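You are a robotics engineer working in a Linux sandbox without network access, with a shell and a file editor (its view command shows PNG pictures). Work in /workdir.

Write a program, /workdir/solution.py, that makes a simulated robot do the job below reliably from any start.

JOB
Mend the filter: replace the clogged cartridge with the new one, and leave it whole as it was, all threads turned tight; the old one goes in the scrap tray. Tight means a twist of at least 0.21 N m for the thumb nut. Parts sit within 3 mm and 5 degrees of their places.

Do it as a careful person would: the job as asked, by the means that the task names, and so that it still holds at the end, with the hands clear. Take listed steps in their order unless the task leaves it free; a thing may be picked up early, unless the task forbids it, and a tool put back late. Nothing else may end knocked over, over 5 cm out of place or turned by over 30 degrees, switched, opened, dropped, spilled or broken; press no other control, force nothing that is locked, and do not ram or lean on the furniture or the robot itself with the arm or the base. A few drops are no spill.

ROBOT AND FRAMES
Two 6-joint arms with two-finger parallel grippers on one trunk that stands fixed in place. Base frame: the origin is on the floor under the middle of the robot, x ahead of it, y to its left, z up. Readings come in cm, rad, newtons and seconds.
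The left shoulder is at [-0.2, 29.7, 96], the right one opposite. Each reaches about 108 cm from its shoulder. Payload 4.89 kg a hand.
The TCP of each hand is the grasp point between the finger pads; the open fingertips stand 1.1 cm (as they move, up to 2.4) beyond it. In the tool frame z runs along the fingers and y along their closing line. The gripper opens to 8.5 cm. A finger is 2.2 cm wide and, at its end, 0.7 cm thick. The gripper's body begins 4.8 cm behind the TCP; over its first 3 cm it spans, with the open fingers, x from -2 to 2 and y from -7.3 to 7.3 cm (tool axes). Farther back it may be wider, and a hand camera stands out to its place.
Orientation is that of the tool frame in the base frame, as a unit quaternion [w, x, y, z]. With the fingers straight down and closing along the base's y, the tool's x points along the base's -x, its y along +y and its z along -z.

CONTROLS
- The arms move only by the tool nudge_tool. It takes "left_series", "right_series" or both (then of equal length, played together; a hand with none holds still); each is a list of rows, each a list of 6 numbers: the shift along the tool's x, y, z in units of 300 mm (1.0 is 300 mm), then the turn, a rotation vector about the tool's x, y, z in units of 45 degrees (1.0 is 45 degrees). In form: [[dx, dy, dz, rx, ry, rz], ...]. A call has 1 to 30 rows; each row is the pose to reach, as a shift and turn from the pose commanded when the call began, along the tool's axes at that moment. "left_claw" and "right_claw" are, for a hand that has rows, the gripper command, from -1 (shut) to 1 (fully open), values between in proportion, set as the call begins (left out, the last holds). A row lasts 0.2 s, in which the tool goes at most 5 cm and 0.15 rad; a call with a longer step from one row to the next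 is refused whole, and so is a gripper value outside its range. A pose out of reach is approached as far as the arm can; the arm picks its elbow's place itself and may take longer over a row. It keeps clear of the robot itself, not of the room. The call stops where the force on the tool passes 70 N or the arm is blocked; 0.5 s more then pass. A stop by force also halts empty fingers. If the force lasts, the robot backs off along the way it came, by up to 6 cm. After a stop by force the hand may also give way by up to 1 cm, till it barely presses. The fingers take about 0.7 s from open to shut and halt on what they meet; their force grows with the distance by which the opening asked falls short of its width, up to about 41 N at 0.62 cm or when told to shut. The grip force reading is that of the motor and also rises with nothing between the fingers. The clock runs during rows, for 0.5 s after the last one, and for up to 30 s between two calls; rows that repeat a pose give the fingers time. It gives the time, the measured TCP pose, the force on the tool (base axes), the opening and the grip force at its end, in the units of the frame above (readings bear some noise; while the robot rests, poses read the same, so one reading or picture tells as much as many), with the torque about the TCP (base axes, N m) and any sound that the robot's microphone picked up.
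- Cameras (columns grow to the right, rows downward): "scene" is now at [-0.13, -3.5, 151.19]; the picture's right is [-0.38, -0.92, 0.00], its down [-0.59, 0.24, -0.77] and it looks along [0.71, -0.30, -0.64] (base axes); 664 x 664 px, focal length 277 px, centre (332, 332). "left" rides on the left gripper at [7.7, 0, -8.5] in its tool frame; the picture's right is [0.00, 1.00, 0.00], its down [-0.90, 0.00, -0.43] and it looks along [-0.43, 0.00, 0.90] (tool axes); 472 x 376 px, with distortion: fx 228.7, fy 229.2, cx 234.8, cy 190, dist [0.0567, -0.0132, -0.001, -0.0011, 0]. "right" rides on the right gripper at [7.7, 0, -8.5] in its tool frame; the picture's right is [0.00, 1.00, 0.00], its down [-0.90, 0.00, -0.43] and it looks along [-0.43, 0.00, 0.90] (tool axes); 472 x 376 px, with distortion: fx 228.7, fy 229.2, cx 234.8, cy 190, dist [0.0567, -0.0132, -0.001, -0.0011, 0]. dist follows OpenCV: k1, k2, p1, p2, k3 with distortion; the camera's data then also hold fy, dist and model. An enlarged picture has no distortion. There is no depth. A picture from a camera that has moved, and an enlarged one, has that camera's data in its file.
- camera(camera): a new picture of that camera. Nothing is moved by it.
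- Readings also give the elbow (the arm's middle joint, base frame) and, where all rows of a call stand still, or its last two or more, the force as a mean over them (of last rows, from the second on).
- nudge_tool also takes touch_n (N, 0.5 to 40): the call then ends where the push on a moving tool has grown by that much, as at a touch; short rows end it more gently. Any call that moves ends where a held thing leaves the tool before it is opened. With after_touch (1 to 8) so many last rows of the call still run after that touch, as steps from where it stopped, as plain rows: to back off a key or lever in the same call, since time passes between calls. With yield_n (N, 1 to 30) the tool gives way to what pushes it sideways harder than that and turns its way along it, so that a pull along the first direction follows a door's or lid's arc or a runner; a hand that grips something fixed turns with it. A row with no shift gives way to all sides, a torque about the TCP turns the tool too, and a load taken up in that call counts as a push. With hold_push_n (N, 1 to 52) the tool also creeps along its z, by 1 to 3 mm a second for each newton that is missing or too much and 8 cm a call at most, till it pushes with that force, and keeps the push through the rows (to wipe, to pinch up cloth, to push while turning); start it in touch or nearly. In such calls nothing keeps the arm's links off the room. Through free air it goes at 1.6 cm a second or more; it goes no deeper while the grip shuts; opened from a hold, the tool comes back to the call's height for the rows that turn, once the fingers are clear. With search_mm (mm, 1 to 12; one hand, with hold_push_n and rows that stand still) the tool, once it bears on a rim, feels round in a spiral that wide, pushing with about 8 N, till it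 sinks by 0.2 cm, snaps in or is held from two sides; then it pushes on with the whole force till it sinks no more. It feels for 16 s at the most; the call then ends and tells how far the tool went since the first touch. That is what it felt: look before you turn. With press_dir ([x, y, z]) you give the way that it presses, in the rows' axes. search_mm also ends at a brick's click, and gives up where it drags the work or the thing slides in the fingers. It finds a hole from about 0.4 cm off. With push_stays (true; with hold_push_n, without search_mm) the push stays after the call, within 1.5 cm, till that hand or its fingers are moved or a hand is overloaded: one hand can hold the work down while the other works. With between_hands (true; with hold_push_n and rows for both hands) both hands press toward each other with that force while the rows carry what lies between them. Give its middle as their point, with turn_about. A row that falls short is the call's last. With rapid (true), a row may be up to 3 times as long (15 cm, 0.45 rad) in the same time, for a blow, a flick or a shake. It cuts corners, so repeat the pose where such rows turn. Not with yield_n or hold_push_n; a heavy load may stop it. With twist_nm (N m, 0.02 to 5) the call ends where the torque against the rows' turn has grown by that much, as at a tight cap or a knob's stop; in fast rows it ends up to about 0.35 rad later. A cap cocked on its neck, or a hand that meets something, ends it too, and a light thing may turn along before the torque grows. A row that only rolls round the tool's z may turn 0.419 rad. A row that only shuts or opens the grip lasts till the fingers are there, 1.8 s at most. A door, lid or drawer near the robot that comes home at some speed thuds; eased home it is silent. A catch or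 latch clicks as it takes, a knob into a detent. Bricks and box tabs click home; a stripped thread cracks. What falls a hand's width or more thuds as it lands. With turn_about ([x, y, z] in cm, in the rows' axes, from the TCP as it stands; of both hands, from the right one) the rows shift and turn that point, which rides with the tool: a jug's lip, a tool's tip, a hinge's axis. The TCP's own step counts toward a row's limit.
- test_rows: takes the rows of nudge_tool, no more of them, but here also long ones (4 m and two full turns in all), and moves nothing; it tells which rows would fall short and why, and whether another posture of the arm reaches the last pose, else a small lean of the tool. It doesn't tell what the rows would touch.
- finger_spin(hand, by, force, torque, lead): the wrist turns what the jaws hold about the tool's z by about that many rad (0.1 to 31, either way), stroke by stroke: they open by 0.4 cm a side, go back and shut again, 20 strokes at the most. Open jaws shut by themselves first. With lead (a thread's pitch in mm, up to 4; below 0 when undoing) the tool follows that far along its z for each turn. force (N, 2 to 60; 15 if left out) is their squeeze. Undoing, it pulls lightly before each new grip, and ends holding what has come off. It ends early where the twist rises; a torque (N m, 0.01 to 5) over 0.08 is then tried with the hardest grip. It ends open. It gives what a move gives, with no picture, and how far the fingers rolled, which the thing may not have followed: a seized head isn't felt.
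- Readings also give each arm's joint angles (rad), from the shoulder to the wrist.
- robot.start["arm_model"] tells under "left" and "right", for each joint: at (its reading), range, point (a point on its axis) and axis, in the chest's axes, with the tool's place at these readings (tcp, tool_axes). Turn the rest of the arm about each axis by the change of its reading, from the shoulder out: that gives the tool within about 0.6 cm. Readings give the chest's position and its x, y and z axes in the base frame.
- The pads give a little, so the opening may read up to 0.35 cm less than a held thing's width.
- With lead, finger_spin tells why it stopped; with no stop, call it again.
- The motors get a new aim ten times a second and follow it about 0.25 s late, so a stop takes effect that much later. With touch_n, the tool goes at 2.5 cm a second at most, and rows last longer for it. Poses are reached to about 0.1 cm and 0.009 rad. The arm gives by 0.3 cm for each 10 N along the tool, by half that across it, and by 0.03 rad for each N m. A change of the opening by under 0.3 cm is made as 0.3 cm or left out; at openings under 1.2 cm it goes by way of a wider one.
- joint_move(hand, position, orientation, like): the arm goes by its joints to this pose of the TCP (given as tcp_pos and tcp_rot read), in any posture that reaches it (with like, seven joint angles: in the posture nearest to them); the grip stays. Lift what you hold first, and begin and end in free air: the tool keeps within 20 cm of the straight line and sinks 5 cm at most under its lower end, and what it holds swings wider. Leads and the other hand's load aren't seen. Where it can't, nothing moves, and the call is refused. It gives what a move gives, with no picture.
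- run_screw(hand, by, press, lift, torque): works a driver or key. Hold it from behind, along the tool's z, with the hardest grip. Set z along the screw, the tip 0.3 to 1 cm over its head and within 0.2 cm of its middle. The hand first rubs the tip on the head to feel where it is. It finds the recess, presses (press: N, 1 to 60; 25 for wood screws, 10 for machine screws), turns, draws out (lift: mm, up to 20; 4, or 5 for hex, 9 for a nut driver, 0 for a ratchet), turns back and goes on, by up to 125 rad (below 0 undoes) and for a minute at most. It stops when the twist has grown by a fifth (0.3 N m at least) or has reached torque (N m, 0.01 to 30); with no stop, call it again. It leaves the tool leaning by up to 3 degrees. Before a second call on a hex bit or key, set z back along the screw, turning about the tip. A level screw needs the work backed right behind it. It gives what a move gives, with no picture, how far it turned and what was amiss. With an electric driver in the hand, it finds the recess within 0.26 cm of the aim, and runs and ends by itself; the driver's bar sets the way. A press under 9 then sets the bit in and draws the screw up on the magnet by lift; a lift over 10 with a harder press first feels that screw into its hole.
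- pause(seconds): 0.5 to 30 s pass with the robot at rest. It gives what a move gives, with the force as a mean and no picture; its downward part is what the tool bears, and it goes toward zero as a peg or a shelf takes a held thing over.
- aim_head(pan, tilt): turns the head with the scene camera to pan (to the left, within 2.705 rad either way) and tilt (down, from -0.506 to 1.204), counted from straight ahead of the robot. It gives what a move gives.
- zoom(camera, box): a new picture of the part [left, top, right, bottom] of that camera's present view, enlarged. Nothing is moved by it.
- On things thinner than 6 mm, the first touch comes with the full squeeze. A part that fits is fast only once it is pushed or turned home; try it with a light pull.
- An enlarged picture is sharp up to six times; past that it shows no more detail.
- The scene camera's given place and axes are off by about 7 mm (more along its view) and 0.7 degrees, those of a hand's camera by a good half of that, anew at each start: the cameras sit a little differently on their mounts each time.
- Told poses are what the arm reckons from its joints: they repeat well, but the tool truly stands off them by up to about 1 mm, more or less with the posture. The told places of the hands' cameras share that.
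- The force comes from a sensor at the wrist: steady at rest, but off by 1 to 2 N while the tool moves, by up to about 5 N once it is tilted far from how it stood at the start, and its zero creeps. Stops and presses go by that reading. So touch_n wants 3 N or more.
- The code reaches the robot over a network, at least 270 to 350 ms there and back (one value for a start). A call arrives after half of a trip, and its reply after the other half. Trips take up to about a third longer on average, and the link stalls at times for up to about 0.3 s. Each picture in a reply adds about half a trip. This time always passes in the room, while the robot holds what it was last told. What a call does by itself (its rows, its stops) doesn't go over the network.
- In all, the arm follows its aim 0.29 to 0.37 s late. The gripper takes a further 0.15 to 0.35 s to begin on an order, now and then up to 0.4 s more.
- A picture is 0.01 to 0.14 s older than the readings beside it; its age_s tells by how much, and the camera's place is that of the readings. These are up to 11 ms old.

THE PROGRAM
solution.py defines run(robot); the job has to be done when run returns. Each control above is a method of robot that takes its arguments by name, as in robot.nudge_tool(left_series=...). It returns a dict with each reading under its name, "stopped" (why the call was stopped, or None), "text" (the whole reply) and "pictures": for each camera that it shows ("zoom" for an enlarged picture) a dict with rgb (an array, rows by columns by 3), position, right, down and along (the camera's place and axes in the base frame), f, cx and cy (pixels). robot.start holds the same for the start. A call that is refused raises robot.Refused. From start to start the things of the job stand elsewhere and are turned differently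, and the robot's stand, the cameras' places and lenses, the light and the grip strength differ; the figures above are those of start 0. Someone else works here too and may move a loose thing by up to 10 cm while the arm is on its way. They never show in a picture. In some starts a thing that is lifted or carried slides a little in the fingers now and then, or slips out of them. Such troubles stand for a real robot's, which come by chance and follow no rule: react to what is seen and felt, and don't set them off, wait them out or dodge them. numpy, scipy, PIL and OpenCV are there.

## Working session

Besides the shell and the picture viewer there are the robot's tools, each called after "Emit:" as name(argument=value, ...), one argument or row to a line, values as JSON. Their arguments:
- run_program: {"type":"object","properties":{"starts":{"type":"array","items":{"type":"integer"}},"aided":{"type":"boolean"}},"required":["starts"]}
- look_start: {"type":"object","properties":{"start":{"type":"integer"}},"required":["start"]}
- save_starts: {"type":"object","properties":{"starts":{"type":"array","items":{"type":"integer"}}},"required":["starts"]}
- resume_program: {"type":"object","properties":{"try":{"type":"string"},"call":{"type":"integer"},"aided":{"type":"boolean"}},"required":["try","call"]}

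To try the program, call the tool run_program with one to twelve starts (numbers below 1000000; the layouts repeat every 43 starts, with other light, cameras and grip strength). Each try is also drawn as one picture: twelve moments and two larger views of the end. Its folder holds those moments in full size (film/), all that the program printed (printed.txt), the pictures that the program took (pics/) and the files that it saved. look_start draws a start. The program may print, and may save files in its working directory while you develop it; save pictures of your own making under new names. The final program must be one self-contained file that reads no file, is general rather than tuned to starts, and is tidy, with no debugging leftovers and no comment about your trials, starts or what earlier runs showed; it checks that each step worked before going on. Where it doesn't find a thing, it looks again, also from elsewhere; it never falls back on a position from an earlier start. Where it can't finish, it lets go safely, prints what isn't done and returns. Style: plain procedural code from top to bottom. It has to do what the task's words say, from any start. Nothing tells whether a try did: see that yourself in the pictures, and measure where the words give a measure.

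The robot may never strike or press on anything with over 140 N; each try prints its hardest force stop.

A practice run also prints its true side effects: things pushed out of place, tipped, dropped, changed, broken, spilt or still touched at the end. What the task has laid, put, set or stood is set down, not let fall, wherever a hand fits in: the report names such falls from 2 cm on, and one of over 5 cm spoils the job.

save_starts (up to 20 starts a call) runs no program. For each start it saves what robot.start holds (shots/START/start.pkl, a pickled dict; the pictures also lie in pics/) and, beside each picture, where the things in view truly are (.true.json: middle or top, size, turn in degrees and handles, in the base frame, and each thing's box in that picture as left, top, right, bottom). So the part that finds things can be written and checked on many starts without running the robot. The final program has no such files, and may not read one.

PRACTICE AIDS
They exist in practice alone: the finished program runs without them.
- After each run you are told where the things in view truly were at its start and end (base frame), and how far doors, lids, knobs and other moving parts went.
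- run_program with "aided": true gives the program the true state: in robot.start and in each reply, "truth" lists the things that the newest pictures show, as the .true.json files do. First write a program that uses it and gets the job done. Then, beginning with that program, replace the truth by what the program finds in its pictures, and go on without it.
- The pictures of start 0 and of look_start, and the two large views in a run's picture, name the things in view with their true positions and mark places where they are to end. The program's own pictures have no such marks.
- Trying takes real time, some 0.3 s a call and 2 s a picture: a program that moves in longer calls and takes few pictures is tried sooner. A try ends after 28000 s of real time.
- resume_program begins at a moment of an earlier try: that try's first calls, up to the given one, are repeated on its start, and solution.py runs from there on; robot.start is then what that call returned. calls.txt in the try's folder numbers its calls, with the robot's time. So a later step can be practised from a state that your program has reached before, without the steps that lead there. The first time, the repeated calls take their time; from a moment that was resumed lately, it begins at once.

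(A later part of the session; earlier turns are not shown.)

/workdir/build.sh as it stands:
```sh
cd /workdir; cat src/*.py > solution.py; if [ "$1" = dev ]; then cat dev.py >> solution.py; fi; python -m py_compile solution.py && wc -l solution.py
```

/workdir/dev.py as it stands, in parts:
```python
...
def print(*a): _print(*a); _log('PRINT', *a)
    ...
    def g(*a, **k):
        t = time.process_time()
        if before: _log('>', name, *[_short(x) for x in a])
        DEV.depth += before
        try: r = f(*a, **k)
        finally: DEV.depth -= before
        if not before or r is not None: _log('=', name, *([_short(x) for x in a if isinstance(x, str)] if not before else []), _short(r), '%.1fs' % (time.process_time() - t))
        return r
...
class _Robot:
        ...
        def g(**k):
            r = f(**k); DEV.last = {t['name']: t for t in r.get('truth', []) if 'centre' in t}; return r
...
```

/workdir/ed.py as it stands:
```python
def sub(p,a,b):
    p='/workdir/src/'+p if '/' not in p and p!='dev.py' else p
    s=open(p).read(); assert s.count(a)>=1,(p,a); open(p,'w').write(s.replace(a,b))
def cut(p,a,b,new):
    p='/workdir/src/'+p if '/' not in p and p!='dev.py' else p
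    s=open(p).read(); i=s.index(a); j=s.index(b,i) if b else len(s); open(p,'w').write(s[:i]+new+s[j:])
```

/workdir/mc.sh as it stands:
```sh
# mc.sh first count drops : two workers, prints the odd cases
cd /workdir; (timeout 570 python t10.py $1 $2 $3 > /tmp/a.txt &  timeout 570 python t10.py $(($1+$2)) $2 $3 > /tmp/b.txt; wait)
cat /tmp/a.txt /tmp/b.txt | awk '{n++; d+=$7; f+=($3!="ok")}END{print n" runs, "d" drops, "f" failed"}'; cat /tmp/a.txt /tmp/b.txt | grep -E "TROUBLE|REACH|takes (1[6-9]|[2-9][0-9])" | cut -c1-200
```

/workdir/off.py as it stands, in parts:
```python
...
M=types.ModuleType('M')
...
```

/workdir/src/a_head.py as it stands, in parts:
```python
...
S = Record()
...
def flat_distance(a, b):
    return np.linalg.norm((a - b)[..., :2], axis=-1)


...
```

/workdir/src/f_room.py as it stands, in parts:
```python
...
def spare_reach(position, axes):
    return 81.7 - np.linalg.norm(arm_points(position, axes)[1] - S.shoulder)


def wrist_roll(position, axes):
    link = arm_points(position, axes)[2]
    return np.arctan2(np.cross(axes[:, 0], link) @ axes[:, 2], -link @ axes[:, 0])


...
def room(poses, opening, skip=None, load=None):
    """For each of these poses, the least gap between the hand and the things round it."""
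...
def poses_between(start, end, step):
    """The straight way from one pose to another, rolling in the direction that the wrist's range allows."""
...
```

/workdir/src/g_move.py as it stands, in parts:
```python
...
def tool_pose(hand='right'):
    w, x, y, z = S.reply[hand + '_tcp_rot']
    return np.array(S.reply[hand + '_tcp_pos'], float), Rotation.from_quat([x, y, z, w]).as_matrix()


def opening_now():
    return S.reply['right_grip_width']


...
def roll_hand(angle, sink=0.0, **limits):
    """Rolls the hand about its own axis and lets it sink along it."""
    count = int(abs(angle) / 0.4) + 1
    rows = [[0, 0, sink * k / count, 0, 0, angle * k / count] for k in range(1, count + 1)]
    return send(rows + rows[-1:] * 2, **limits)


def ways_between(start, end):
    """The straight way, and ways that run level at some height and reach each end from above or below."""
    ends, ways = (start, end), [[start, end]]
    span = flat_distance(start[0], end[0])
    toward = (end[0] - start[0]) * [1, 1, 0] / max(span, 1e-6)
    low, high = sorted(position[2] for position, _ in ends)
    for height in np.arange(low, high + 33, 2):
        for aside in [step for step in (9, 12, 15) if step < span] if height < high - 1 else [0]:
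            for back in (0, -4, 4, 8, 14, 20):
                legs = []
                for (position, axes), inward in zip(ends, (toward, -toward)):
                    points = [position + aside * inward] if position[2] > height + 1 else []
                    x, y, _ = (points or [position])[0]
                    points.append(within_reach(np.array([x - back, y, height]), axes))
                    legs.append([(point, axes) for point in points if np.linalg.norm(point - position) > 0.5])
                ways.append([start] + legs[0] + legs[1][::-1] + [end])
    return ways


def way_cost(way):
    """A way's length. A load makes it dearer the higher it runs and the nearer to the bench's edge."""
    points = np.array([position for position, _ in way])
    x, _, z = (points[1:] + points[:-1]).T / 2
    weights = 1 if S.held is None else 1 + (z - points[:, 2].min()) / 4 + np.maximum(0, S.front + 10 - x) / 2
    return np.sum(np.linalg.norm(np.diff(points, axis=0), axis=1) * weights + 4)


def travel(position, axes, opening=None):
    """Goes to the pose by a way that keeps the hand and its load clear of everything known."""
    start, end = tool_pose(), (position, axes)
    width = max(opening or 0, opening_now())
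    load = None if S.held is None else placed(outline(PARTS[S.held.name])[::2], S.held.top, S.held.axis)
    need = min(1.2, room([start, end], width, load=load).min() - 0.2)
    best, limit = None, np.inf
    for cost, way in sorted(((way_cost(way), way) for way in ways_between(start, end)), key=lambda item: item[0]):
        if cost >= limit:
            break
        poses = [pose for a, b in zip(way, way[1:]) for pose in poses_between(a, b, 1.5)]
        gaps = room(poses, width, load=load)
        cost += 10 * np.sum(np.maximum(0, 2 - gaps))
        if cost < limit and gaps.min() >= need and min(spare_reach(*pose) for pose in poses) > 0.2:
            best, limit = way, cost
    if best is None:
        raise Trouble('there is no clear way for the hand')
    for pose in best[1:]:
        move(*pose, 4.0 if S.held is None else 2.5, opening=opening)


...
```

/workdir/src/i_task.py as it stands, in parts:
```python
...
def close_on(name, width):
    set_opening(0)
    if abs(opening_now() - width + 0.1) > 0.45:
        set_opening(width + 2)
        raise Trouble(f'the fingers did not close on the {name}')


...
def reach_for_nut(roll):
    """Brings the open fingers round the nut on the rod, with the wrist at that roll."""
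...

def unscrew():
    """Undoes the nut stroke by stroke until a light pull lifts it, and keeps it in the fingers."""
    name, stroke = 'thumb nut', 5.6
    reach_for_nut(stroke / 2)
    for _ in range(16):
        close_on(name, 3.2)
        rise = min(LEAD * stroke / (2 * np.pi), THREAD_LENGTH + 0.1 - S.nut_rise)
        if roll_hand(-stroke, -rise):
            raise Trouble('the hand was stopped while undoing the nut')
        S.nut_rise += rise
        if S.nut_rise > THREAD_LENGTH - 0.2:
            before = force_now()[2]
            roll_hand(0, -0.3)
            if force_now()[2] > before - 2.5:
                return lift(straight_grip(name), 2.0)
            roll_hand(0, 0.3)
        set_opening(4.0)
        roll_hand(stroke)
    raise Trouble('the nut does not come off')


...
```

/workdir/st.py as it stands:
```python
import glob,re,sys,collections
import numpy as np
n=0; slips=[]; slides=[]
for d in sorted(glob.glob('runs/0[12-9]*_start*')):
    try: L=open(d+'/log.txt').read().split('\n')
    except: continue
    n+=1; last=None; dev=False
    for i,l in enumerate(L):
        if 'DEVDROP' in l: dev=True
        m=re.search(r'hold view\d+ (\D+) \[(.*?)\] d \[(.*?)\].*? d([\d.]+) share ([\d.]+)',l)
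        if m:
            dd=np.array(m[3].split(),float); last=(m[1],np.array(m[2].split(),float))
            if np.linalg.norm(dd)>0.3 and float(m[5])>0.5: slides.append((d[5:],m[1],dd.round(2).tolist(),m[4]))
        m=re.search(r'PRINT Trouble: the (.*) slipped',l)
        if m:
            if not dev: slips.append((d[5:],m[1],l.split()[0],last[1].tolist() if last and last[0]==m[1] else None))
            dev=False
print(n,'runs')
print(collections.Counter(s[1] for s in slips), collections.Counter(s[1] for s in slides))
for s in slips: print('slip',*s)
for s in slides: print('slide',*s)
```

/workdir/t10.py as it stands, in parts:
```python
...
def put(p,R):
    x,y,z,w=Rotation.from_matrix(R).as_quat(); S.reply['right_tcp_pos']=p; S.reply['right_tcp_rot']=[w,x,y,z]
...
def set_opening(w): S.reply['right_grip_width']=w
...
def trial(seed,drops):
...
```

```bash
cd /workdir && cat > e1.py <<'EOF'
from ed import *
cut('g_move.py','def way_cost(','def travel(','''def way_cost(way):
    """A way's length. A load makes it dearer near the bench's edge, and the higher it goes sideways."""
    points = np.array([position for position, _ in way])
    x, _, z = (points[1:] + points[:-1]).T / 2
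    lengths, spans = np.linalg.norm(np.diff(points, axis=0), axis=1), flat_distance(points[1:], points[:-1])
    danger = (spans * (z - points[:, 2].min()) + lengths * np.maximum(0, S.front + 10 - x)) / 2
    return np.sum(lengths + 4 + danger * (S.held is not None))


''')
sub('g_move.py',"[step for step in (9, 12, 15) if step < span] if height < high - 1 else [0]","[step for step in (0, 3, 9, 12, 15) if step <= span] if height < high - 1 else [0]")
sub('i_task.py','''    reach_for_nut(stroke / 2)
    for _ in range(16):''','''    reach_for_nut(stroke / 2)
    loosen()
    for _ in range(16):''')
sub('i_task.py','''def unscrew():''','''def loosen():
    """Breaks the nut loose, under a light press so that the base doesn't turn along."""
    close_on('thumb nut', 3.2)
    roll_hand(0, 0.2)
    roll_hand(-0.6)
    set_opening(4.0)
    roll_hand(0.6, -0.2)


def unscrew():''')
EOF
python e1.py && sh build.sh && sed -n 1,100p t10.py | cut -c1-220 | grep -n 'def \|M\.[a-z_]*=' | head -30; timeout 575 sh mc.sh 1 12 2 2>&1 | tail -12
```

```text
1741 solution.py
5:def layouts():
21:def solid(name,top,axis): return placed(np.vstack([outline(PARTS[name])]+[circle(r,l+(h-l)*k,24) for r,l,h in PARTS[name].solids for k in (.25,.5,.75)]),top,axis)
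22:def rest(name,near):
42:def put(p,R):
44:def move(p,R,step=4,hand='right',opening=None,touch=None):
50:def set_opening(w): S.reply['right_grip_width']=w
51:def take(hand):
60:def set_down(landings):
66:def unscrew():
68:def lower():
73:def locate(name):
80:def plan_push(name): G.name=name; return _pp(name)
81:def push_out(p,R,stroke):
85:def trial(seed,drops):
24 runs, 45 drops, 2 failed
22 L23 FAILED takes 1 drops 1 edge 13 59s leaf 9.8 ['TROUBLE the hand cannot get at the thumb nut', 'FAIL the hand cannot get at the thumb nut']
23 L24 FAILED takes 2 drops 2 edge 15 16s leaf 11.4 ['TROUBLE there is no clear way for the hand', 'FAIL there is no clear way for the hand']
```

```bash
cd /workdir && cat mv.sh; cat t10.py | cut -c1-260; bash mv.sh 2 22 23 2>&1 | cut -c1-200 | head -60
```

```text
cd /workdir; d=$1; shift; for s in "$@"; do python t10.py $s 1 $d v | uniq | grep -v "slipped" | awk 'NR==1{print $1,$2,$3;next}/DROP/{f=1}f{printf "%s;",$0}END{print ""}' | tr -s ' ' | cut -c1-700 > /tmp/o$s.txt & [ $(jobs -r | wc -l) -ge 2 ] && wait -n; done; wait; for s in "$@"; do cat /tmp/o$s.txt; done
# offline: whole job with an ideal robot and eyes, and parts dropped at random.  t10.py first count drops
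import sys,time,os; os.environ['OMP_NUM_THREADS']='1'
from dv import *
import off; M=off.M
def layouts():
    if os.path.exists('layouts.pkl') and 'fresh' not in sys.argv: return pickle.load(open('layouts.pkl','rb'))
    out={}
    for d in sorted(glob.glob('runs/0[2-9][0-9]_start*')):
        if int(d[5:8])<23 or not glob.glob(d+'/views.pkl'): continue
        V=loadrun(d); st=dict(V[-1]['state']); s=int(d.split('start')[1])%43
        c=[e for e in V if e['fits'] and e['fits'][0][0].get('height')==6.6 and max(f[3] for f in e['fits'])>.55]
        if not c: continue
        f=max(c[0]['fits'],key=lambda f:f[3]); st['cart']=right_way_up('new cartridge',f[1],f[2])
        if 'end' not in st: st['front']=st['leaflet'][0]-22.6; st['end']=st['leaflet'][1]-63
        t=[e['truth']['cartridge board'] for e in V if 'cartridge board' in e['truth']]
        if t: st['board']=np.array([*t[0]['centre'][:2],np.radians(t[0]['yaw'])])
        out[s]=st
    pickle.dump(out,open('layouts.pkl','wb')); return out
L=layouts(); T={}; LOG=[]; G=Record()
_s=lambda a:np.array2string(np.asarray(a)[:3],precision=1)
def solid(name,top,axis): return placed(np.vstack([outline(PARTS[name])]+[circle(r,l+(h-l)*k,24) for r,l,h in PARTS[name].solids for k in (.25,.5,.75)]),top,axis)
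def rest(name,near):
    part=PARTS[name]; keep=S.poses; S.poses={k:v for k,v in T.items() if k!=name and k not in S.stack}
    k=0
    while 1:
        axis=heading(rng.uniform(0,7)) if rng.random()<(.3 if part.height<3 else .8) else UP*rng.choice([1,-1])
        c=np.append(near[:2]+rng.normal(0,1+.35*max(0,near[2]-S.bench-part.height)+(k:=k+.02),2),S.bench); top=c+axis*part.height/2; top=top+(S.bench-lowest_point(name,top,axis))*UP
        pts=solid(name,top,axis)+.02*UP; dz=0
        if distances(pts,name)[0].min()<0:
            for dz in (1.1,1.2):
                if distances(pts+dz*UP,name)[0].min()>=0 and distances((c+(dz+.02)*UP)[None],name)[0][0]<.1: break
            else: continue
        pts=pts+dz*UP; top=top+dz*UP
        if distances(pts,name)[1].min()<-.02 or c[0]<S.front+1.5 or c[1]<S.end+2 or max(box_gaps(c[None],TRAY_SIZE,*S.tray)[:2])<0: continue
        if dz==0 and rng.random()<.4:
            d=heading(rng.uniform(-2,2))*.1
            for _ in range(int(rng.uniform(30,150))):
                f,o=distances(pts+d,name); leaf=((pts+d-[*S.leaflet[:2],0])@heading(S.leaflet[2])).max()>-.6
                if f.min()<0 or o.min()<(-.35 if leaf else -.05) or top[0]<S.front+4: break
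                pts=pts+d; top=top+d
        S.poses=keep; return right_way_up(name,top,axis)
def put(p,R):
    x,y,z,w=Rotation.from_matrix(R).as_quat(); S.reply['right_tcp_pos']=p; S.reply['right_tcp_rot']=[w,x,y,z]
def move(p,R,step=4,hand='right',opening=None,touch=None):
    p0=tool_pose()[0]; put(p,R)
    if opening is not None: S.reply['right_grip_width']=opening
    if S.held is not None and not touch and G.drops and rng.random()<np.linalg.norm(p-p0)/(60 if max(p[2],p0[2])>S.bench+PARTS[S.held.name].height+10 else 250):
        G.drops-=1; n=S.held.name; put(p0+rng.random()*(p-p0),R); T[n]=rest(n,tool_pose()[0])
        LOG.append('DROP %s rel %s ax %s'%(n,_s(middle_of(n,*T[n])-S.foot),_s(T[n][1]))); S.reply['right_grip_width']=0; M.lose_hold()
def set_opening(w): S.reply['right_grip_width']=w
def take(hand):
    name=hand.grip.name; top,axis=pose_of(name); on=is_on_rod(name); p,R=hand_pose(hand.grip,top,axis,hand.spin)
    LOG.append('take %s %s%s'%(name[:3],round(np.degrees(np.arctan2(hand.grip.axis[0],-hand.grip.axis[2]))) if abs(hand.grip.axis[1])<.5 else 'E','o'*(hand.grip.cost>0)))
    back=max(4.0,(S.bench+ROD_TOP+3.5-p[2])/-R[2,2] if on else 0)
    M.travel(within_reach(p-back*R[:,2],R),R,hand.opening)
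    S.held=Record(**vars(hand.grip)); set_opening(hand.grip.width); T.pop(name,0)
    S.stack.remove(name) if name in S.stack else M.forget(name)
    q=p+(S.bench+ROD_TOP+1.5-lowest_point(name,top,axis) if on else 2.5)*UP; put(q,R); G.takes+=1
    if spare_reach(q,R)<0: LOG.append('REACH %.1f'%spare_reach(q,R))
def set_down(landings):
    name=S.held.name; l=best_landing(S.held,landings)
    if l is None: raise Trouble('no place for '+name)
    p,R=hand_pose(S.held,l.top,l.axis,l.hand.spin); M.travel(p+(4.2 if lowest_point(name,l.top,l.axis)>S.bench+.4 else 2.3)*UP,R)
    S.held=None; T[name]=S.poses[name]=right_way_up(name,l.top-.2*UP,l.axis); put(p-4*R[:,2],R); set_opening(l.hand.opening)
    LOG[-1]+=' >%s c%.0f'%(_s((l.top-S.foot)[:2]),l.cost); G.edge=min(G.edge,l.top[0]-S.front)
def unscrew():
    put(S.foot+19.8*UP,DOWN); S.held=straight_grip('thumb nut'); S.stack.remove('thumb nut'); set_opening(3.2); LOG.append('unscrew')
def lower():
    name=S.held.name; p,R=hand_pose(S.held,S.foot+[0,np.copysign(9,tool_pose()[0][1]-S.foot[1]),ROD_TOP+PARTS[name].height+1.8],UP)
    M.travel(within_reach(p,R),R); p,R=hand_pose(S.held,S.foot+(ROD_TOP+PARTS[name].height+1.5)*UP,UP)
    if spare_reach(p,R)<0: LOG.append('REACH %.1f'%spare_reach(p,R))
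    S.held=None; S.stack.append(name); put(S.foot+20.5*UP,DOWN); LOG[-1]+=' rod'
def locate(name):
    place=middle_of(name,*T[name]); S.poses[name]=T[name]
    if not (name=='old cartridge' and in_tray(name)) and G.looks:
        del S.poses[name]
        for spot in viewpoints(name,place): M.travel(spot,DOWN,8.5)
    S.poses[name]=T[name]
_pp=M.plan_push
def plan_push(name): G.name=name; return _pp(name)
def push_out(p,R,stroke):
    set_opening(0); M.travel(within_reach(p-4*R[:,2],R),R); n=G.name; M.forget_round(p,15); T[n]=(T[n][0]+.85*stroke,T[n][1]); put(p+stroke-4*R[:,2],R); LOG.append('PUSH %s'%_s(stroke))
for k,f in dict(move=move,set_opening=set_opening,take=take,set_down=set_down,unscrew=unscrew,lower_onto_rod=lower,locate=locate,plan_push=plan_push,push_out=push_out,
    find_tray=lambda:0,check_seat=lambda n:0,print=lambda *a:LOG.append('TROUBLE '+a[0][9:-15])).items(): setattr(M,k,f)
def trial(seed,drops):
    global rng; rng=np.random.default_rng(seed); s=sorted(L)[seed%len(L)]
    for k,x in L[s].items(): setattr(S,k,x)
    S.held=None; S.poses={}; S.places={}; S.tries=0; S.blocked_spots=[]; S.random=np.random.default_rng(0); S.nut_rise=0; S.stack=['old cartridge']+ASSEMBLY[1:]
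    S.reply={'right_grip_width':8.5}; put(S.foot+24*UP,DOWN); T.clear(); T['new cartridge']=S.cart; LOG.clear(); G.drops=drops; G.takes=0; G.edge=99; G.looks=1
    try:
        for st in [(M.stand_ready,'new cartridge'),(M.remove_nut,),(M.stand_ready,'bowl'),(M.stand_ready,'seal ring'),(M.scrap_old_cartridge,)]+[(M.install,n) for n in ASSEMBLY]+[(M.scrap_old_cartridge,),(M.withdraw,)]: M.persist(*st)
        ok=S.stack==ASSEMBLY
    except Trouble as e: ok=False; LOG.append('FAIL '+str(e))
    return s,ok
if __name__=='__main__':
    a,n,drops=map(int,sys.argv[1:4])
    for seed in range(a,a+n):
        t=time.time(); s,ok=trial(seed,drops); odd=[l for l in LOG if l.startswith(('PUSH','REACH','FAIL')) or l.startswith('TROUBLE') and 'slipped' not in l]
        print(seed,'L%d'%s,'ok' if ok else 'FAILED','takes',G.takes,'drops',drops-G.drops,'edge %.0f'%G.edge,'%.0fs'%(time.time()-t),'leaf %.1f'%(S.leaflet[0]-S.foot[0]),list(dict.fromkeys(odd))[:4] or '',flush=True)
        if 'v' in sys.argv: print('  '+'\n  '.join(LOG))
22 L23 FAILED
 DROP thumb nut rel [15. 18. 0.9] ax [0. 0. 1.]; TROUBLE the hand cannot get at the thumb nut; FAIL the hand cannot get at the thumb nut;
23 L24 FAILED
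 DROP thumb nut rel [ 8.4 13. 0.9] ax [-0. -0. -1.]; take thu -120; DROP thumb nut rel [ 7.6 12.3 1.6] ax [ 0.9 -0.5 0. ]; TROUBLE there is no clear way for the hand; FAIL there is no clear way for th
```

```bash
cd /workdir && cat > /tmp/d.py <<'EOF'
import sys; sys.argv=['x']; sys.path.insert(0,'/workdir')
import t10; from t10 import *
import traceback
_t=M.travel; cnt=[0]
def travel(p,R,o=None):
    try: return _t(p,R,o)
    except Trouble:
        cnt[0]+=1
        if cnt[0] in (1,2,5):
            s=tool_pose(); print('start',(s[0]-S.foot).round(1),s[1][:,2].round(2),'roll %.2f'%wrist_roll(*s),'end',(p-S.foot).round(1),R[:,2].round(2),'room',room([s,(p,R)],max(o or 0,opening_now())).round(2),'reach',round(spare_reach(*s),1),round(spare_reach(p,R),1),[f.name for f in traceback.extract_stack()[-4:]])
            res=[]
            for way in ways_between(s,(p,R)):
                poses=[q for a,b in zip(way,way[1:]) for q in poses_between(a,b,1.5)]; g=room(poses,8.5)
                res.append((round(g.min(),2),round(min(spare_reach(*q) for q in poses),2),int(g.argmin()),len(poses)))
            print(len(res),sorted(res,reverse=True)[:6])
        raise
M.travel=travel
print(trial(23,2)); print(S.foot,S.leaflet)
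EOF
python /tmp/d.py
```

```text
start [ 2.   8.8 18.8] [ 0.  0. -1.] roll 0.13 end [ 2.8 12.3  5.2] [ 0.  0. -1.] room [6.28 3.21] reach 7.5 8.3 ['stand_ready', 'transfer', 'set_down', 'travel']
187 [(np.float64(2.27), np.float64(6.11), 12, 14), (np.float64(2.27), np.float64(5.99), 15, 17), (np.float64(2.27), np.float64(5.99), 15, 17), (np.float64(2.27), np.float64(5.99), 14, 16), (np.float64(2.27), np.float64(5.99), 14, 16), (np.float64(2.27), np.float64(5.58), 11, 13)]
start [ 7.3  4.  16.8] [-0.44  0.24 -0.87] roll -2.71 end [ -2.9 -13.4   5.4] [-0.44  0.24 -0.87] room [-3.92  1.31] reach -6.4 6.4 ['stand_ready', 'transfer', 'set_down', 'travel']
283 [(np.float64(-2.49), np.float64(-4.95), 0, 42), (np.float64(-2.49), np.float64(-4.98), 0, 43), (np.float64(-2.49), np.float64(-5.02), 0, 43), (np.float64(-2.49), np.float64(-5.05), 0, 44), (np.float64(-2.49), np.float64(-5.08), 0, 45), (np.float64(-2.49), np.float64(-5.12), 0, 46)]
start [ 8.8  3.2 19.9] [-0.44  0.24 -0.87] roll -2.72 end [ 7.6  6.1 24. ] [ 0.  0. -1.] room [-5.46  4.  ] reach -8.6 1.4 ['remove_nut', 'locate_parts', 'locate', 'travel']
127 [(np.float64(-4.03), np.float64(-7.19), 0, 52), (np.float64(-4.03), np.float64(-7.19), 0, 49), (np.float64(-4.03), np.float64(-7.23), 0, 52), (np.float64(-4.03), np.float64(-7.23), 0, 49), (np.float64(-4.03), np.float64(-7.27), 0, 49), (np.float64(-4.03), np.float64(-7.31), 0, 49)]
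(24, False)
[ 82.73 -26.88  73.97] [ 94.09 -29.54   0.01]
```

```bash
cd /workdir && cat > e1.py <<'EOF'
from ed import *
sub('g_move.py',"""    need = min(1.2, room([start, end], width, load=load).min() - 0.2)
""","""    gap_needed = min(1.2, room([start, end], width, load=load).min() - 0.2)
    reach_needed = min(0.2, spare_reach(*start) - 0.2)
""")
sub('g_move.py',"gaps.min() >= need and min(spare_reach(*pose) for pose in poses) > 0.2:","gaps.min() >= gap_needed and min(spare_reach(*pose) for pose in poses) > reach_needed:")
sub('/workdir/t10.py',"p0=tool_pose()[0]; put(p,R)","p0,R0=tool_pose(); put(p,R)")
sub('/workdir/t10.py',"put(p0+rng.random()*(p-p0),R)","ps=poses_between((p0,R0),(p,R),1); put(*ps[int(rng.random()*len(ps))])")
EOF
python e1.py && sh build.sh && python lint.py && timeout 575 sh mc.sh 23 14 2 2>&1 | tail -12
```

```text
1742 solution.py
undefined set()
['base_yaw', 'bench', 'blocked_spots', 'board', 'camera', 'end', 'foot', 'front', 'held', 'leaflet', 'mount', 'nut_rise', 'places', 'poses', 'random', 'reply', 'robot', 'shoulder', 'stack', 'tray', 'tries']
28 runs, 52 drops, 0 failed
```

```bash
cd /workdir && sh build.sh dev
```

```text
1846 solution.py
```

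Emit:
run_program(
  starts=[224,225,226,227,228,229,230,231,232,233,234,235],
  aided=true,
)

```text
start 224: the program ran to its end; ended at 695 s after 312 calls; force stops 0; side effects: none; picture: runs/034_start224/film.png
truly, at the start (base frame, cm): filter base middle [77.1, -17.7, 81.7], turned -63.0 degrees; new cartridge middle [87.7, -42.4, 76.3], turned -26.0 degrees; seal ring middle [77.1, -17.7, 85.3], turned -63.0 degrees; filter bowl middle [77.1, -17.7, 83.0], turned -63.0 degrees; thumb nut middle [77.1, -17.7, 89.0], turned -63.0 degrees; clogged cartridge middle [77.1, -17.7, 81.3], turned -63.0 degrees; scrap tray top [83.5, 14.5, 74.4], turned -82.0 degrees; scrap tray middle [83.5, 14.5, 75.7], turned -82.0 degrees
truly, at the end (base frame, cm): filter base middle [77.1, -17.7, 81.7], turned -64.0 degrees; new cartridge middle [77.1, -17.7, 81.3], turned 45.0 degrees; seal ring middle [77.0, -17.7, 85.3], turned -77.0 degrees; filter bowl middle [77.1, -17.7, 83.0], turned -78.0 degrees; thumb nut middle [77.1, -17.7, 89.0], turned -137.0 degrees; clogged cartridge middle [83.8, 14.5, 77.7], turned -48.0 degrees; scrap tray top [83.5, 14.5, 74.4], turned -82.0 degrees; spares carton middle [102.8, -17.8, 118.5], turned -94.0 degrees
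The thumb nut is tight at 0.36 N m.
The filter is mended.

start 225: the program ran to its end; ended at 688 s after 310 calls; force stops 0; side effects: none; picture: runs/034_start225/film.png
truly, at the start (base frame, cm): filter base middle [83.1, -18.2, 81.7], turned -124.0 degrees; new cartridge middle [84.3, -49.2, 78.5], turned 57.0 degrees; seal ring middle [83.1, -18.2, 85.3], turned -124.0 degrees; filter bowl middle [83.1, -18.2, 83.0], turned -124.0 degrees; thumb nut middle [83.1, -18.2, 89.0], turned -124.0 degrees; clogged cartridge middle [83.1, -18.2, 81.3], turned -124.0 degrees; scrap tray top [83.2, 16.0, 74.4], turned -92.0 degrees; cartridge board middle [80.6, -52.1, 75.0], turned -71.0 degrees; scrap tray middle [83.2, 16.0, 75.7], turned -92.0 degrees
truly, at the end (base frame, cm): filter base middle [83.1, -18.1, 81.7], turned -124.0 degrees; new cartridge middle [83.1, -18.2, 81.3], turned 72.0 degrees; seal ring middle [83.1, -18.2, 85.3], turned -136.0 degrees; filter bowl middle [83.2, -18.2, 83.0], turned -138.0 degrees; thumb nut middle [83.1, -18.1, 89.0], turned 160.0 degrees; clogged cartridge middle [83.5, 16.0, 77.7], turned -109.0 degrees; scrap tray top [83.2, 16.0, 74.4], turned -92.0 degrees; cartridge board middle [80.6, -52.1, 75.0], turned -71.0 degrees; spares carton middle [107.8, -17.8, 118.5], turned -94.0 degrees
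The thumb nut is tight at 0.33 N m.
The filter is mended.

start 226: the program ran to its end; ended at 739 s after 322 calls; force stops 0; side effects: none; picture: runs/034_start226/film.png
truly, at the start (base frame, cm): filter base middle [77.6, -26.5, 81.7], turned -99.0 degrees; new cartridge middle [79.2, -46.8, 76.3], turned 173.0 degrees; seal ring middle [77.6, -26.5, 85.3], turned -99.0 degrees; filter bowl middle [77.6, -26.5, 83.0], turned -99.0 degrees; thumb nut middle [77.6, -26.5, 89.0], turned -99.0 degrees; clogged cartridge middle [77.6, -26.5, 81.3], turned -99.0 degrees; scrap tray top [82.2, 1.5, 74.4], turned -74.0 degrees; cartridge board middle [79.8, -57.7, 75.0], turned -88.0 degrees
truly, at the end (base frame, cm): filter base middle [77.6, -26.5, 81.7], turned -99.0 degrees; new cartridge middle [77.6, -26.6, 81.3], turned -104.0 degrees; seal ring middle [77.6, -26.6, 85.3], turned -70.0 degrees; filter bowl middle [77.6, -26.6, 83.0], turned -99.0 degrees; thumb nut middle [77.6, -26.5, 89.0], turned -168.0 degrees; clogged cartridge middle [82.5, 1.4, 77.7], turned -85.0 degrees; scrap tray top [82.2, 1.5, 74.4], turned -74.0 degrees; cartridge board middle [79.8, -57.7, 75.0], turned -88.0 degrees; spares carton middle [102.8, -27.8, 118.5], turned -94.0 degrees
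The thumb nut is tight at 0.30 N m.
The filter is mended.

start 227: the program ran to its end; ended at 693 s after 313 calls; force stops 0; side effects: none; picture: runs/034_start227/film.png
truly, at the start (base frame, cm): filter base middle [82.6, -12.4, 81.7], turned -132.0 degrees; new cartridge middle [84.9, -48.6, 78.5], turned -70.0 degrees; seal ring middle [82.6, -12.4, 85.3], turned -132.0 degrees; filter bowl middle [82.6, -12.4, 83.0], turned -132.0 degrees; thumb nut middle [82.6, -12.4, 89.0], turned -132.0 degrees; clogged cartridge middle [82.6, -12.4, 81.3], turned -132.0 degrees; scrap tray top [91.0, 14.5, 74.4], turned -73.0 degrees
truly, at the end (base frame, cm): filter base middle [82.6, -12.4, 81.7], turned -133.0 degrees; new cartridge middle [82.6, -12.5, 81.3], turned -56.0 degrees; filter bowl middle [82.6, -12.5, 83.0], turned -147.0 degrees; thumb nut middle [82.6, -12.4, 89.0], turned 147.0 degrees; clogged cartridge middle [91.3, 14.5, 77.7], turned -132.0 degrees; scrap tray top [91.0, 14.5, 74.4], turned -73.0 degrees; cartridge board middle [82.3, -45.5, 75.0], turned -88.0 degrees; spares carton middle [107.8, -17.8, 118.5], turned -94.0 degrees
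The thumb nut is tight at 0.38 N m.
The filter is mended.

start 228: the program ran to its end; ended at 685 s after 308 calls; force stops 0; side effects: none; picture: runs/034_start228/film.png
truly, at the start (base frame, cm): filter base middle [83.7, -28.1, 81.7], turned -80.0 degrees; new cartridge middle [86.3, -50.0, 77.8], turned 30.0 degrees; seal ring middle [83.7, -28.1, 85.3], turned -80.0 degrees; filter bowl middle [83.7, -28.1, 83.0], turned -80.0 degrees; thumb nut middle [83.7, -28.1, 89.0], turned -80.0 degrees; clogged cartridge middle [83.7, -28.1, 81.3], turned -80.0 degrees; scrap tray top [86.1, 0.3, 74.4], turned -74.0 degrees; cartridge board middle [81.7, -58.6, 75.0], turned -81.0 degrees
truly, at the end (base frame, cm): filter base middle [83.7, -28.1, 81.7], turned -80.0 degrees; new cartridge middle [83.7, -28.0, 81.3], turned 61.0 degrees; seal ring middle [83.7, -28.1, 85.3], turned -79.0 degrees; filter bowl middle [83.7, -28.1, 83.0], turned -79.0 degrees; thumb nut middle [83.7, -28.1, 89.0], turned -150.0 degrees; clogged cartridge middle [85.3, -0.2, 77.7], turned -65.0 degrees; scrap tray top [86.1, 0.3, 74.4], turned -74.0 degrees; cartridge board middle [81.7, -58.6, 75.0], turned -81.0 degrees; spares carton middle [107.8, -27.8, 118.5], turned -94.0 degrees
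Trouble: the bowl is no longer where it was; trying again.
The thumb nut is tight at 0.36 N m.
The filter is mended.

start 229: the program ran to its end; ended at 714 s after 306 calls; force stops 0; side effects: none; picture: runs/034_start229/film.png
truly, at the start (base frame, cm): filter base middle [81.9, -20.9, 81.7], turned -66.0 degrees; new cartridge middle [74.9, -55.6, 76.3], turned -49.0 degrees; seal ring middle [81.9, -20.9, 85.3], turned -66.0 degrees; filter bowl middle [81.9, -20.9, 83.0], turned -66.0 degrees; thumb nut middle [81.9, -20.9, 89.0], turned -66.0 degrees; clogged cartridge middle [81.9, -20.9, 81.3], turned -66.0 degrees; scrap tray top [83.3, 9.1, 74.4], turned -85.0 degrees
truly, at the end (base frame, cm): filter base middle [81.9, -20.9, 81.7], turned -66.0 degrees; new cartridge middle [81.9, -20.9, 81.3], turned -75.0 degrees; filter bowl middle [81.9, -20.8, 83.0], turned -67.0 degrees; thumb nut middle [81.9, -20.9, 89.0], turned -137.0 degrees; clogged cartridge middle [83.6, 9.2, 77.7], turned -36.0 degrees; scrap tray top [83.3, 9.1, 74.4], turned -85.0 degrees; cartridge board middle [85.7, -47.4, 75.0], turned -101.0 degrees
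The thumb nut is tight at 0.31 N m.
The filter is mended.

start 230: the program ran to its end; ended at 679 s after 317 calls; force stops 0; side effects: none; picture: runs/034_start230/film.png
truly, at the start (base frame, cm): filter base middle [72.6, -14.8, 81.7], turned -52.0 degrees; new cartridge middle [66.9, -59.4, 76.3], turned -7.0 degrees; seal ring middle [72.6, -14.8, 85.3], turned -52.0 degrees; filter bowl middle [72.6, -14.8, 83.0], turned -52.0 degrees; thumb nut middle [72.6, -14.8, 89.0], turned -52.0 degrees; clogged cartridge middle [72.6, -14.8, 81.3], turned -52.0 degrees; scrap tray top [74.8, 15.2, 74.4], turned -101.0 degrees; scrap tray middle [74.8, 15.2, 75.7], turned -101.0 degrees; spares carton middle [97.8, -17.8, 118.5], turned -94.0 degrees; cartridge board middle [71.2, -49.7, 75.0], turned -103.0 degrees
truly, at the end (base frame, cm): filter base middle [72.6, -14.8, 81.7], turned -52.0 degrees; new cartridge middle [72.6, -14.9, 81.3], turned -165.0 degrees; seal ring middle [72.6, -14.8, 85.3], turned -73.0 degrees; filter bowl middle [72.5, -14.8, 83.0], turned -67.0 degrees; thumb nut middle [72.6, -14.8, 89.0], turned -147.0 degrees; clogged cartridge middle [74.9, 15.2, 77.7], turned -42.0 degrees; scrap tray top [74.8, 15.2, 74.4], turned -101.0 degrees; cartridge board middle [71.2, -49.7, 75.0], turned -103.0 degrees; spares carton middle [97.8, -17.8, 118.5], turned -94.0 degrees
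The thumb nut is tight at 0.31 N m.
The filter is mended.

start 231: the program ran to its end; ended at 736 s after 336 calls; force stops 0; side effects: none; picture: runs/034_start231/film.png
truly, at the start (base frame, cm): filter base middle [82.4, -18.1, 81.7], turned -85.0 degrees; new cartridge middle [84.4, -36.4, 76.3], turned -180.0 degrees; seal ring middle [82.4, -18.1, 85.3], turned -85.0 degrees; filter bowl middle [82.4, -18.1, 83.0], turned -85.0 degrees; thumb nut middle [82.4, -18.1, 89.0], turned -85.0 degrees; clogged cartridge middle [82.4, -18.1, 81.3], turned -85.0 degrees; scrap tray top [85.0, 11.9, 74.4], turned -82.0 degrees
truly, at the end (base frame, cm): filter base middle [82.4, -18.0, 81.7], turned -85.0 degrees; new cartridge middle [82.4, -18.1, 81.3], turned -150.0 degrees; filter bowl middle [82.4, -18.1, 83.0], turned -102.0 degrees; thumb nut middle [82.4, -18.0, 89.0], turned -155.0 degrees; clogged cartridge middle [85.2, 11.8, 77.7], turned -71.0 degrees; scrap tray top [85.0, 11.9, 74.4], turned -82.0 degrees; cartridge board middle [83.4, -47.7, 75.0], turned -101.0 degrees; spares carton middle [107.8, -17.8, 118.5], turned -94.0 degrees
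Trouble: the new cartridge is no longer where it was; trying again.
The thumb nut is tight at 0.27 N m.
The filter is mended.

start 232: the program ran to its end; ended at 687 s after 312 calls; force stops 0; side effects: none; picture: runs/034_start232/film.png
truly, at the start (base frame, cm): filter base middle [83.6, -19.9, 81.7], turned -115.0 degrees; new cartridge middle [84.2, -56.0, 77.8], turned 106.0 degrees; seal ring middle [83.6, -19.9, 85.3], turned -115.0 degrees; filter bowl middle [83.6, -19.9, 83.0], turned -115.0 degrees; thumb nut middle [83.6, -19.9, 89.0], turned -115.0 degrees; clogged cartridge middle [83.6, -19.9, 81.3], turned -115.0 degrees; scrap tray top [82.2, 9.0, 74.4], turned -99.0 degrees; scrap tray middle [82.2, 9.0, 75.7], turned -99.0 degrees
truly, at the end (base frame, cm): filter base middle [83.5, -19.9, 81.7], turned -115.0 degrees; new cartridge middle [83.6, -19.9, 81.3], turned 135.0 degrees; seal ring middle [83.6, -19.8, 85.3], turned -145.0 degrees; filter bowl middle [83.6, -19.9, 83.0], turned -95.0 degrees; thumb nut middle [83.5, -19.9, 89.0], turned 174.0 degrees; clogged cartridge middle [81.5, 8.3, 77.7], turned -21.0 degrees; scrap tray top [82.2, 9.0, 74.4], turned -99.0 degrees; cartridge board middle [84.1, -48.0, 75.0], turned -103.0 degrees; spares carton middle [107.8, -22.8, 118.5], turned -94.0 degrees
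Trouble: the bowl is no longer where it was; trying again.
The thumb nut is tight at 0.28 N m.
The filter is mended.

start 233: the program ran to its end; ended at 670 s after 297 calls; force stops 0; side effects: none; picture: runs/034_start233/film.png
truly, at the start (base frame, cm): filter base middle [82.8, -9.5, 81.7], turned -124.0 degrees; new cartridge middle [86.7, -46.4, 78.5], turned 33.0 degrees; filter bowl middle [82.8, -9.5, 83.0], turned -124.0 degrees; thumb nut middle [82.8, -9.5, 89.0], turned -124.0 degrees; clogged cartridge middle [82.8, -9.5, 81.3], turned -124.0 degrees; scrap tray top [82.1, 9.7, 74.4], turned -99.0 degrees
truly, at the end (base frame, cm): filter base middle [82.8, -9.5, 81.7], turned -125.0 degrees; new cartridge middle [82.8, -9.6, 81.3], turned 48.0 degrees; filter bowl middle [82.8, -9.5, 83.0], turned -138.0 degrees; thumb nut middle [82.8, -9.5, 89.0], turned 161.0 degrees; clogged cartridge middle [82.3, 9.7, 77.7], turned -108.0 degrees; scrap tray top [82.1, 9.7, 74.4], turned -99.0 degrees; spares carton middle [107.8, -17.8, 118.5], turned -94.0 degrees; cartridge board middle [82.0, -43.5, 75.0], turned -91.0 degrees
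The thumb nut is tight at 0.28 N m.
The filter is mended.

start 234: the program ran to its end; ended at 728 s after 327 calls; force stops 0; side effects: none; picture: runs/034_start234/film.png
truly, at the start (base frame, cm): filter base middle [84.4, -28.5, 81.7], turned -83.0 degrees; new cartridge middle [75.8, -55.3, 76.3], turned -115.0 degrees; seal ring middle [84.4, -28.5, 85.3], turned -83.0 degrees; filter bowl middle [84.4, -28.5, 83.0], turned -83.0 degrees; thumb nut middle [84.4, -28.5, 89.0], turned -83.0 degrees; clogged cartridge middle [84.4, -28.5, 81.3], turned -83.0 degrees; scrap tray top [82.0, -3.3, 74.4], turned -99.0 degrees; scrap tray middle [82.0, -3.3, 75.7], turned -99.0 degrees
truly, at the end (base frame, cm): filter base middle [84.4, -28.5, 81.7], turned -83.0 degrees; new cartridge middle [84.3, -28.5, 81.3], turned -29.0 degrees; seal ring middle [84.3, -28.5, 85.3], turned -82.0 degrees; filter bowl middle [84.3, -28.5, 83.0], turned -83.0 degrees; thumb nut middle [84.4, -28.5, 89.0], turned -149.0 degrees; clogged cartridge middle [82.1, -3.3, 77.7], turned -68.0 degrees; scrap tray top [82.0, -3.3, 74.4], turned -99.0 degrees; cartridge board middle [86.3, -56.3, 75.0], turned -108.0 degrees; spares carton middle [107.8, -27.8, 118.5], turned -94.0 degrees
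The thumb nut is tight at 0.34 N m.
The filter is mended.

start 235: the program ran to its end; ended at 685 s after 305 calls; force stops 0; side effects: none; picture: runs/034_start235/film.png
truly, at the start (base frame, cm): filter base middle [82.1, -28.9, 81.7], turned -88.0 degrees; new cartridge middle [84.0, -57.5, 78.5], turned 103.0 degrees; filter bowl middle [82.1, -28.9, 83.0], turned -88.0 degrees; thumb nut middle [82.1, -28.9, 89.0], turned -88.0 degrees; clogged cartridge middle [82.1, -28.9, 81.3], turned -88.0 degrees; scrap tray top [82.8, 6.1, 74.4], turned -113.0 degrees
truly, at the end (base frame, cm): filter base middle [82.1, -28.9, 81.7], turned -88.0 degrees; new cartridge middle [82.0, -28.9, 81.3], turned 117.0 degrees; filter bowl middle [82.1, -28.9, 83.0], turned -89.0 degrees; thumb nut middle [82.1, -28.9, 89.0], turned -158.0 degrees; clogged cartridge middle [82.0, 5.4, 77.7], turned -58.0 degrees; scrap tray top [82.8, 6.1, 74.4], turned -113.0 degrees; cartridge board middle [88.9, -58.5, 75.0], turned -91.0 degrees
The thumb nut is tight at 0.27 N m.
The filter is mended.
```

```bash
cd /workdir && sed -i "s#runs/0\[12-9\]\*_start\*#'+(sys.argv[1] if len(sys.argv)>1 else 'runs/0*_start*')+'#" st.py && python st.py 'runs/034*' | cut -c1-150; grep carry runs/034_start226/log.txt | awk '{$2="";print}' | cut -c1-60 | head -50; grep -h 'state {' runs/034_start226/log.txt
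```

```text
12 runs
Counter() Counter()
95.6  [ 78.57 -43.73 83.35] [ 0.62 -0.17 -0.77]
230.7  [ 80.64 -18.1 93.91] [ 0.01 0. -1. ]
234.0  [ 80.64 -18.1 85.39] [ 0.01 0. -1. ]
236.3  [ 82.55 -12.96 85.39] [-0.03 -0.01 -1. ]
241.7  [ 82.55 -12.96 79.39] [-0.03 -0.01 -1. ]
274.7  [ 77.69 -35.45 101.99] [ 0. 0. -1.]
278.2  [ 77.69 -35.45 93.75] [ 0. 0. -1.]
280.4  [ 78.42 -69.87 93.75] [-0. 0. -1.]
284.7  [ 78.42 -69.87 87.75] [-0. 0. -1.]
315.4  [ 82.07 -34.4 93.41] [ 0. 0. -1.]
318.5  [ 82.07 -34.4 81.17] [ 0. 0. -1.]
321.0  [ 83.5 -36.91 81.17] [ 0.01 0. -1. ]
323.5  [ 83.5 -36.91 79.17] [ 0.01 0. -1. ]
365.4  [ 79.13 -17.72 97.93] [ 0. 0. -1.]
368.6  [ 79.13 -17.72 88.08] [ 0. 0. -1.]
370.8  [82.51 1.42 88.08] [-0.01 0. -1. ]
373.8  [82.51 1.42 86.08] [-0.01 0. -1. ]
431.7  [ 77.55 -35.56 98.2 ] [ 0. 0. -1.]
434.6  [ 77.54 -26.57 97.96] [-0. -0. -1.]
473.4  [ 77.58 -35.55 93.71] [ 0. 0. -1.]
476.3  [ 77.56 -26.53 93.5 ] [ 0. 0. -1.]
487.2  [ 77.61 -26.54 90.34] [ 0.01 0. -1. ]
516.6  [ 77.65 -38.53 87.72] [ 0. 0. -1.]
520.7  [ 77.65 -38.53 102.31] [ 0. 0. -1.]
523.3  [ 77.58 -35.53 102.31] [ 0. 0. -1.]
525.2  [ 77.64 -26.55 102. ] [ 0. 0.01 -1. ]
569.2  [ 77.6 -17.56 93.81] [ 0. 0. -1.]
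572.2  [ 77.51 -26.54 93.59] [-0.01 0. -1. ]
 738.5  state {'bench': '74.01', 'front': '65.87', 'end': '-93.92', 'leaflet': '[ 88.93 -32.47  -0.06]', 'tray': '[82.56  1.46  1.85]', 'board': '[ 79.88 -57.85   0.01]', 'base_yaw': '1.42', 'mount': '[-0.6  -0.36 -0.03 -0.    0.   -0.  ]'} cpu 24
```

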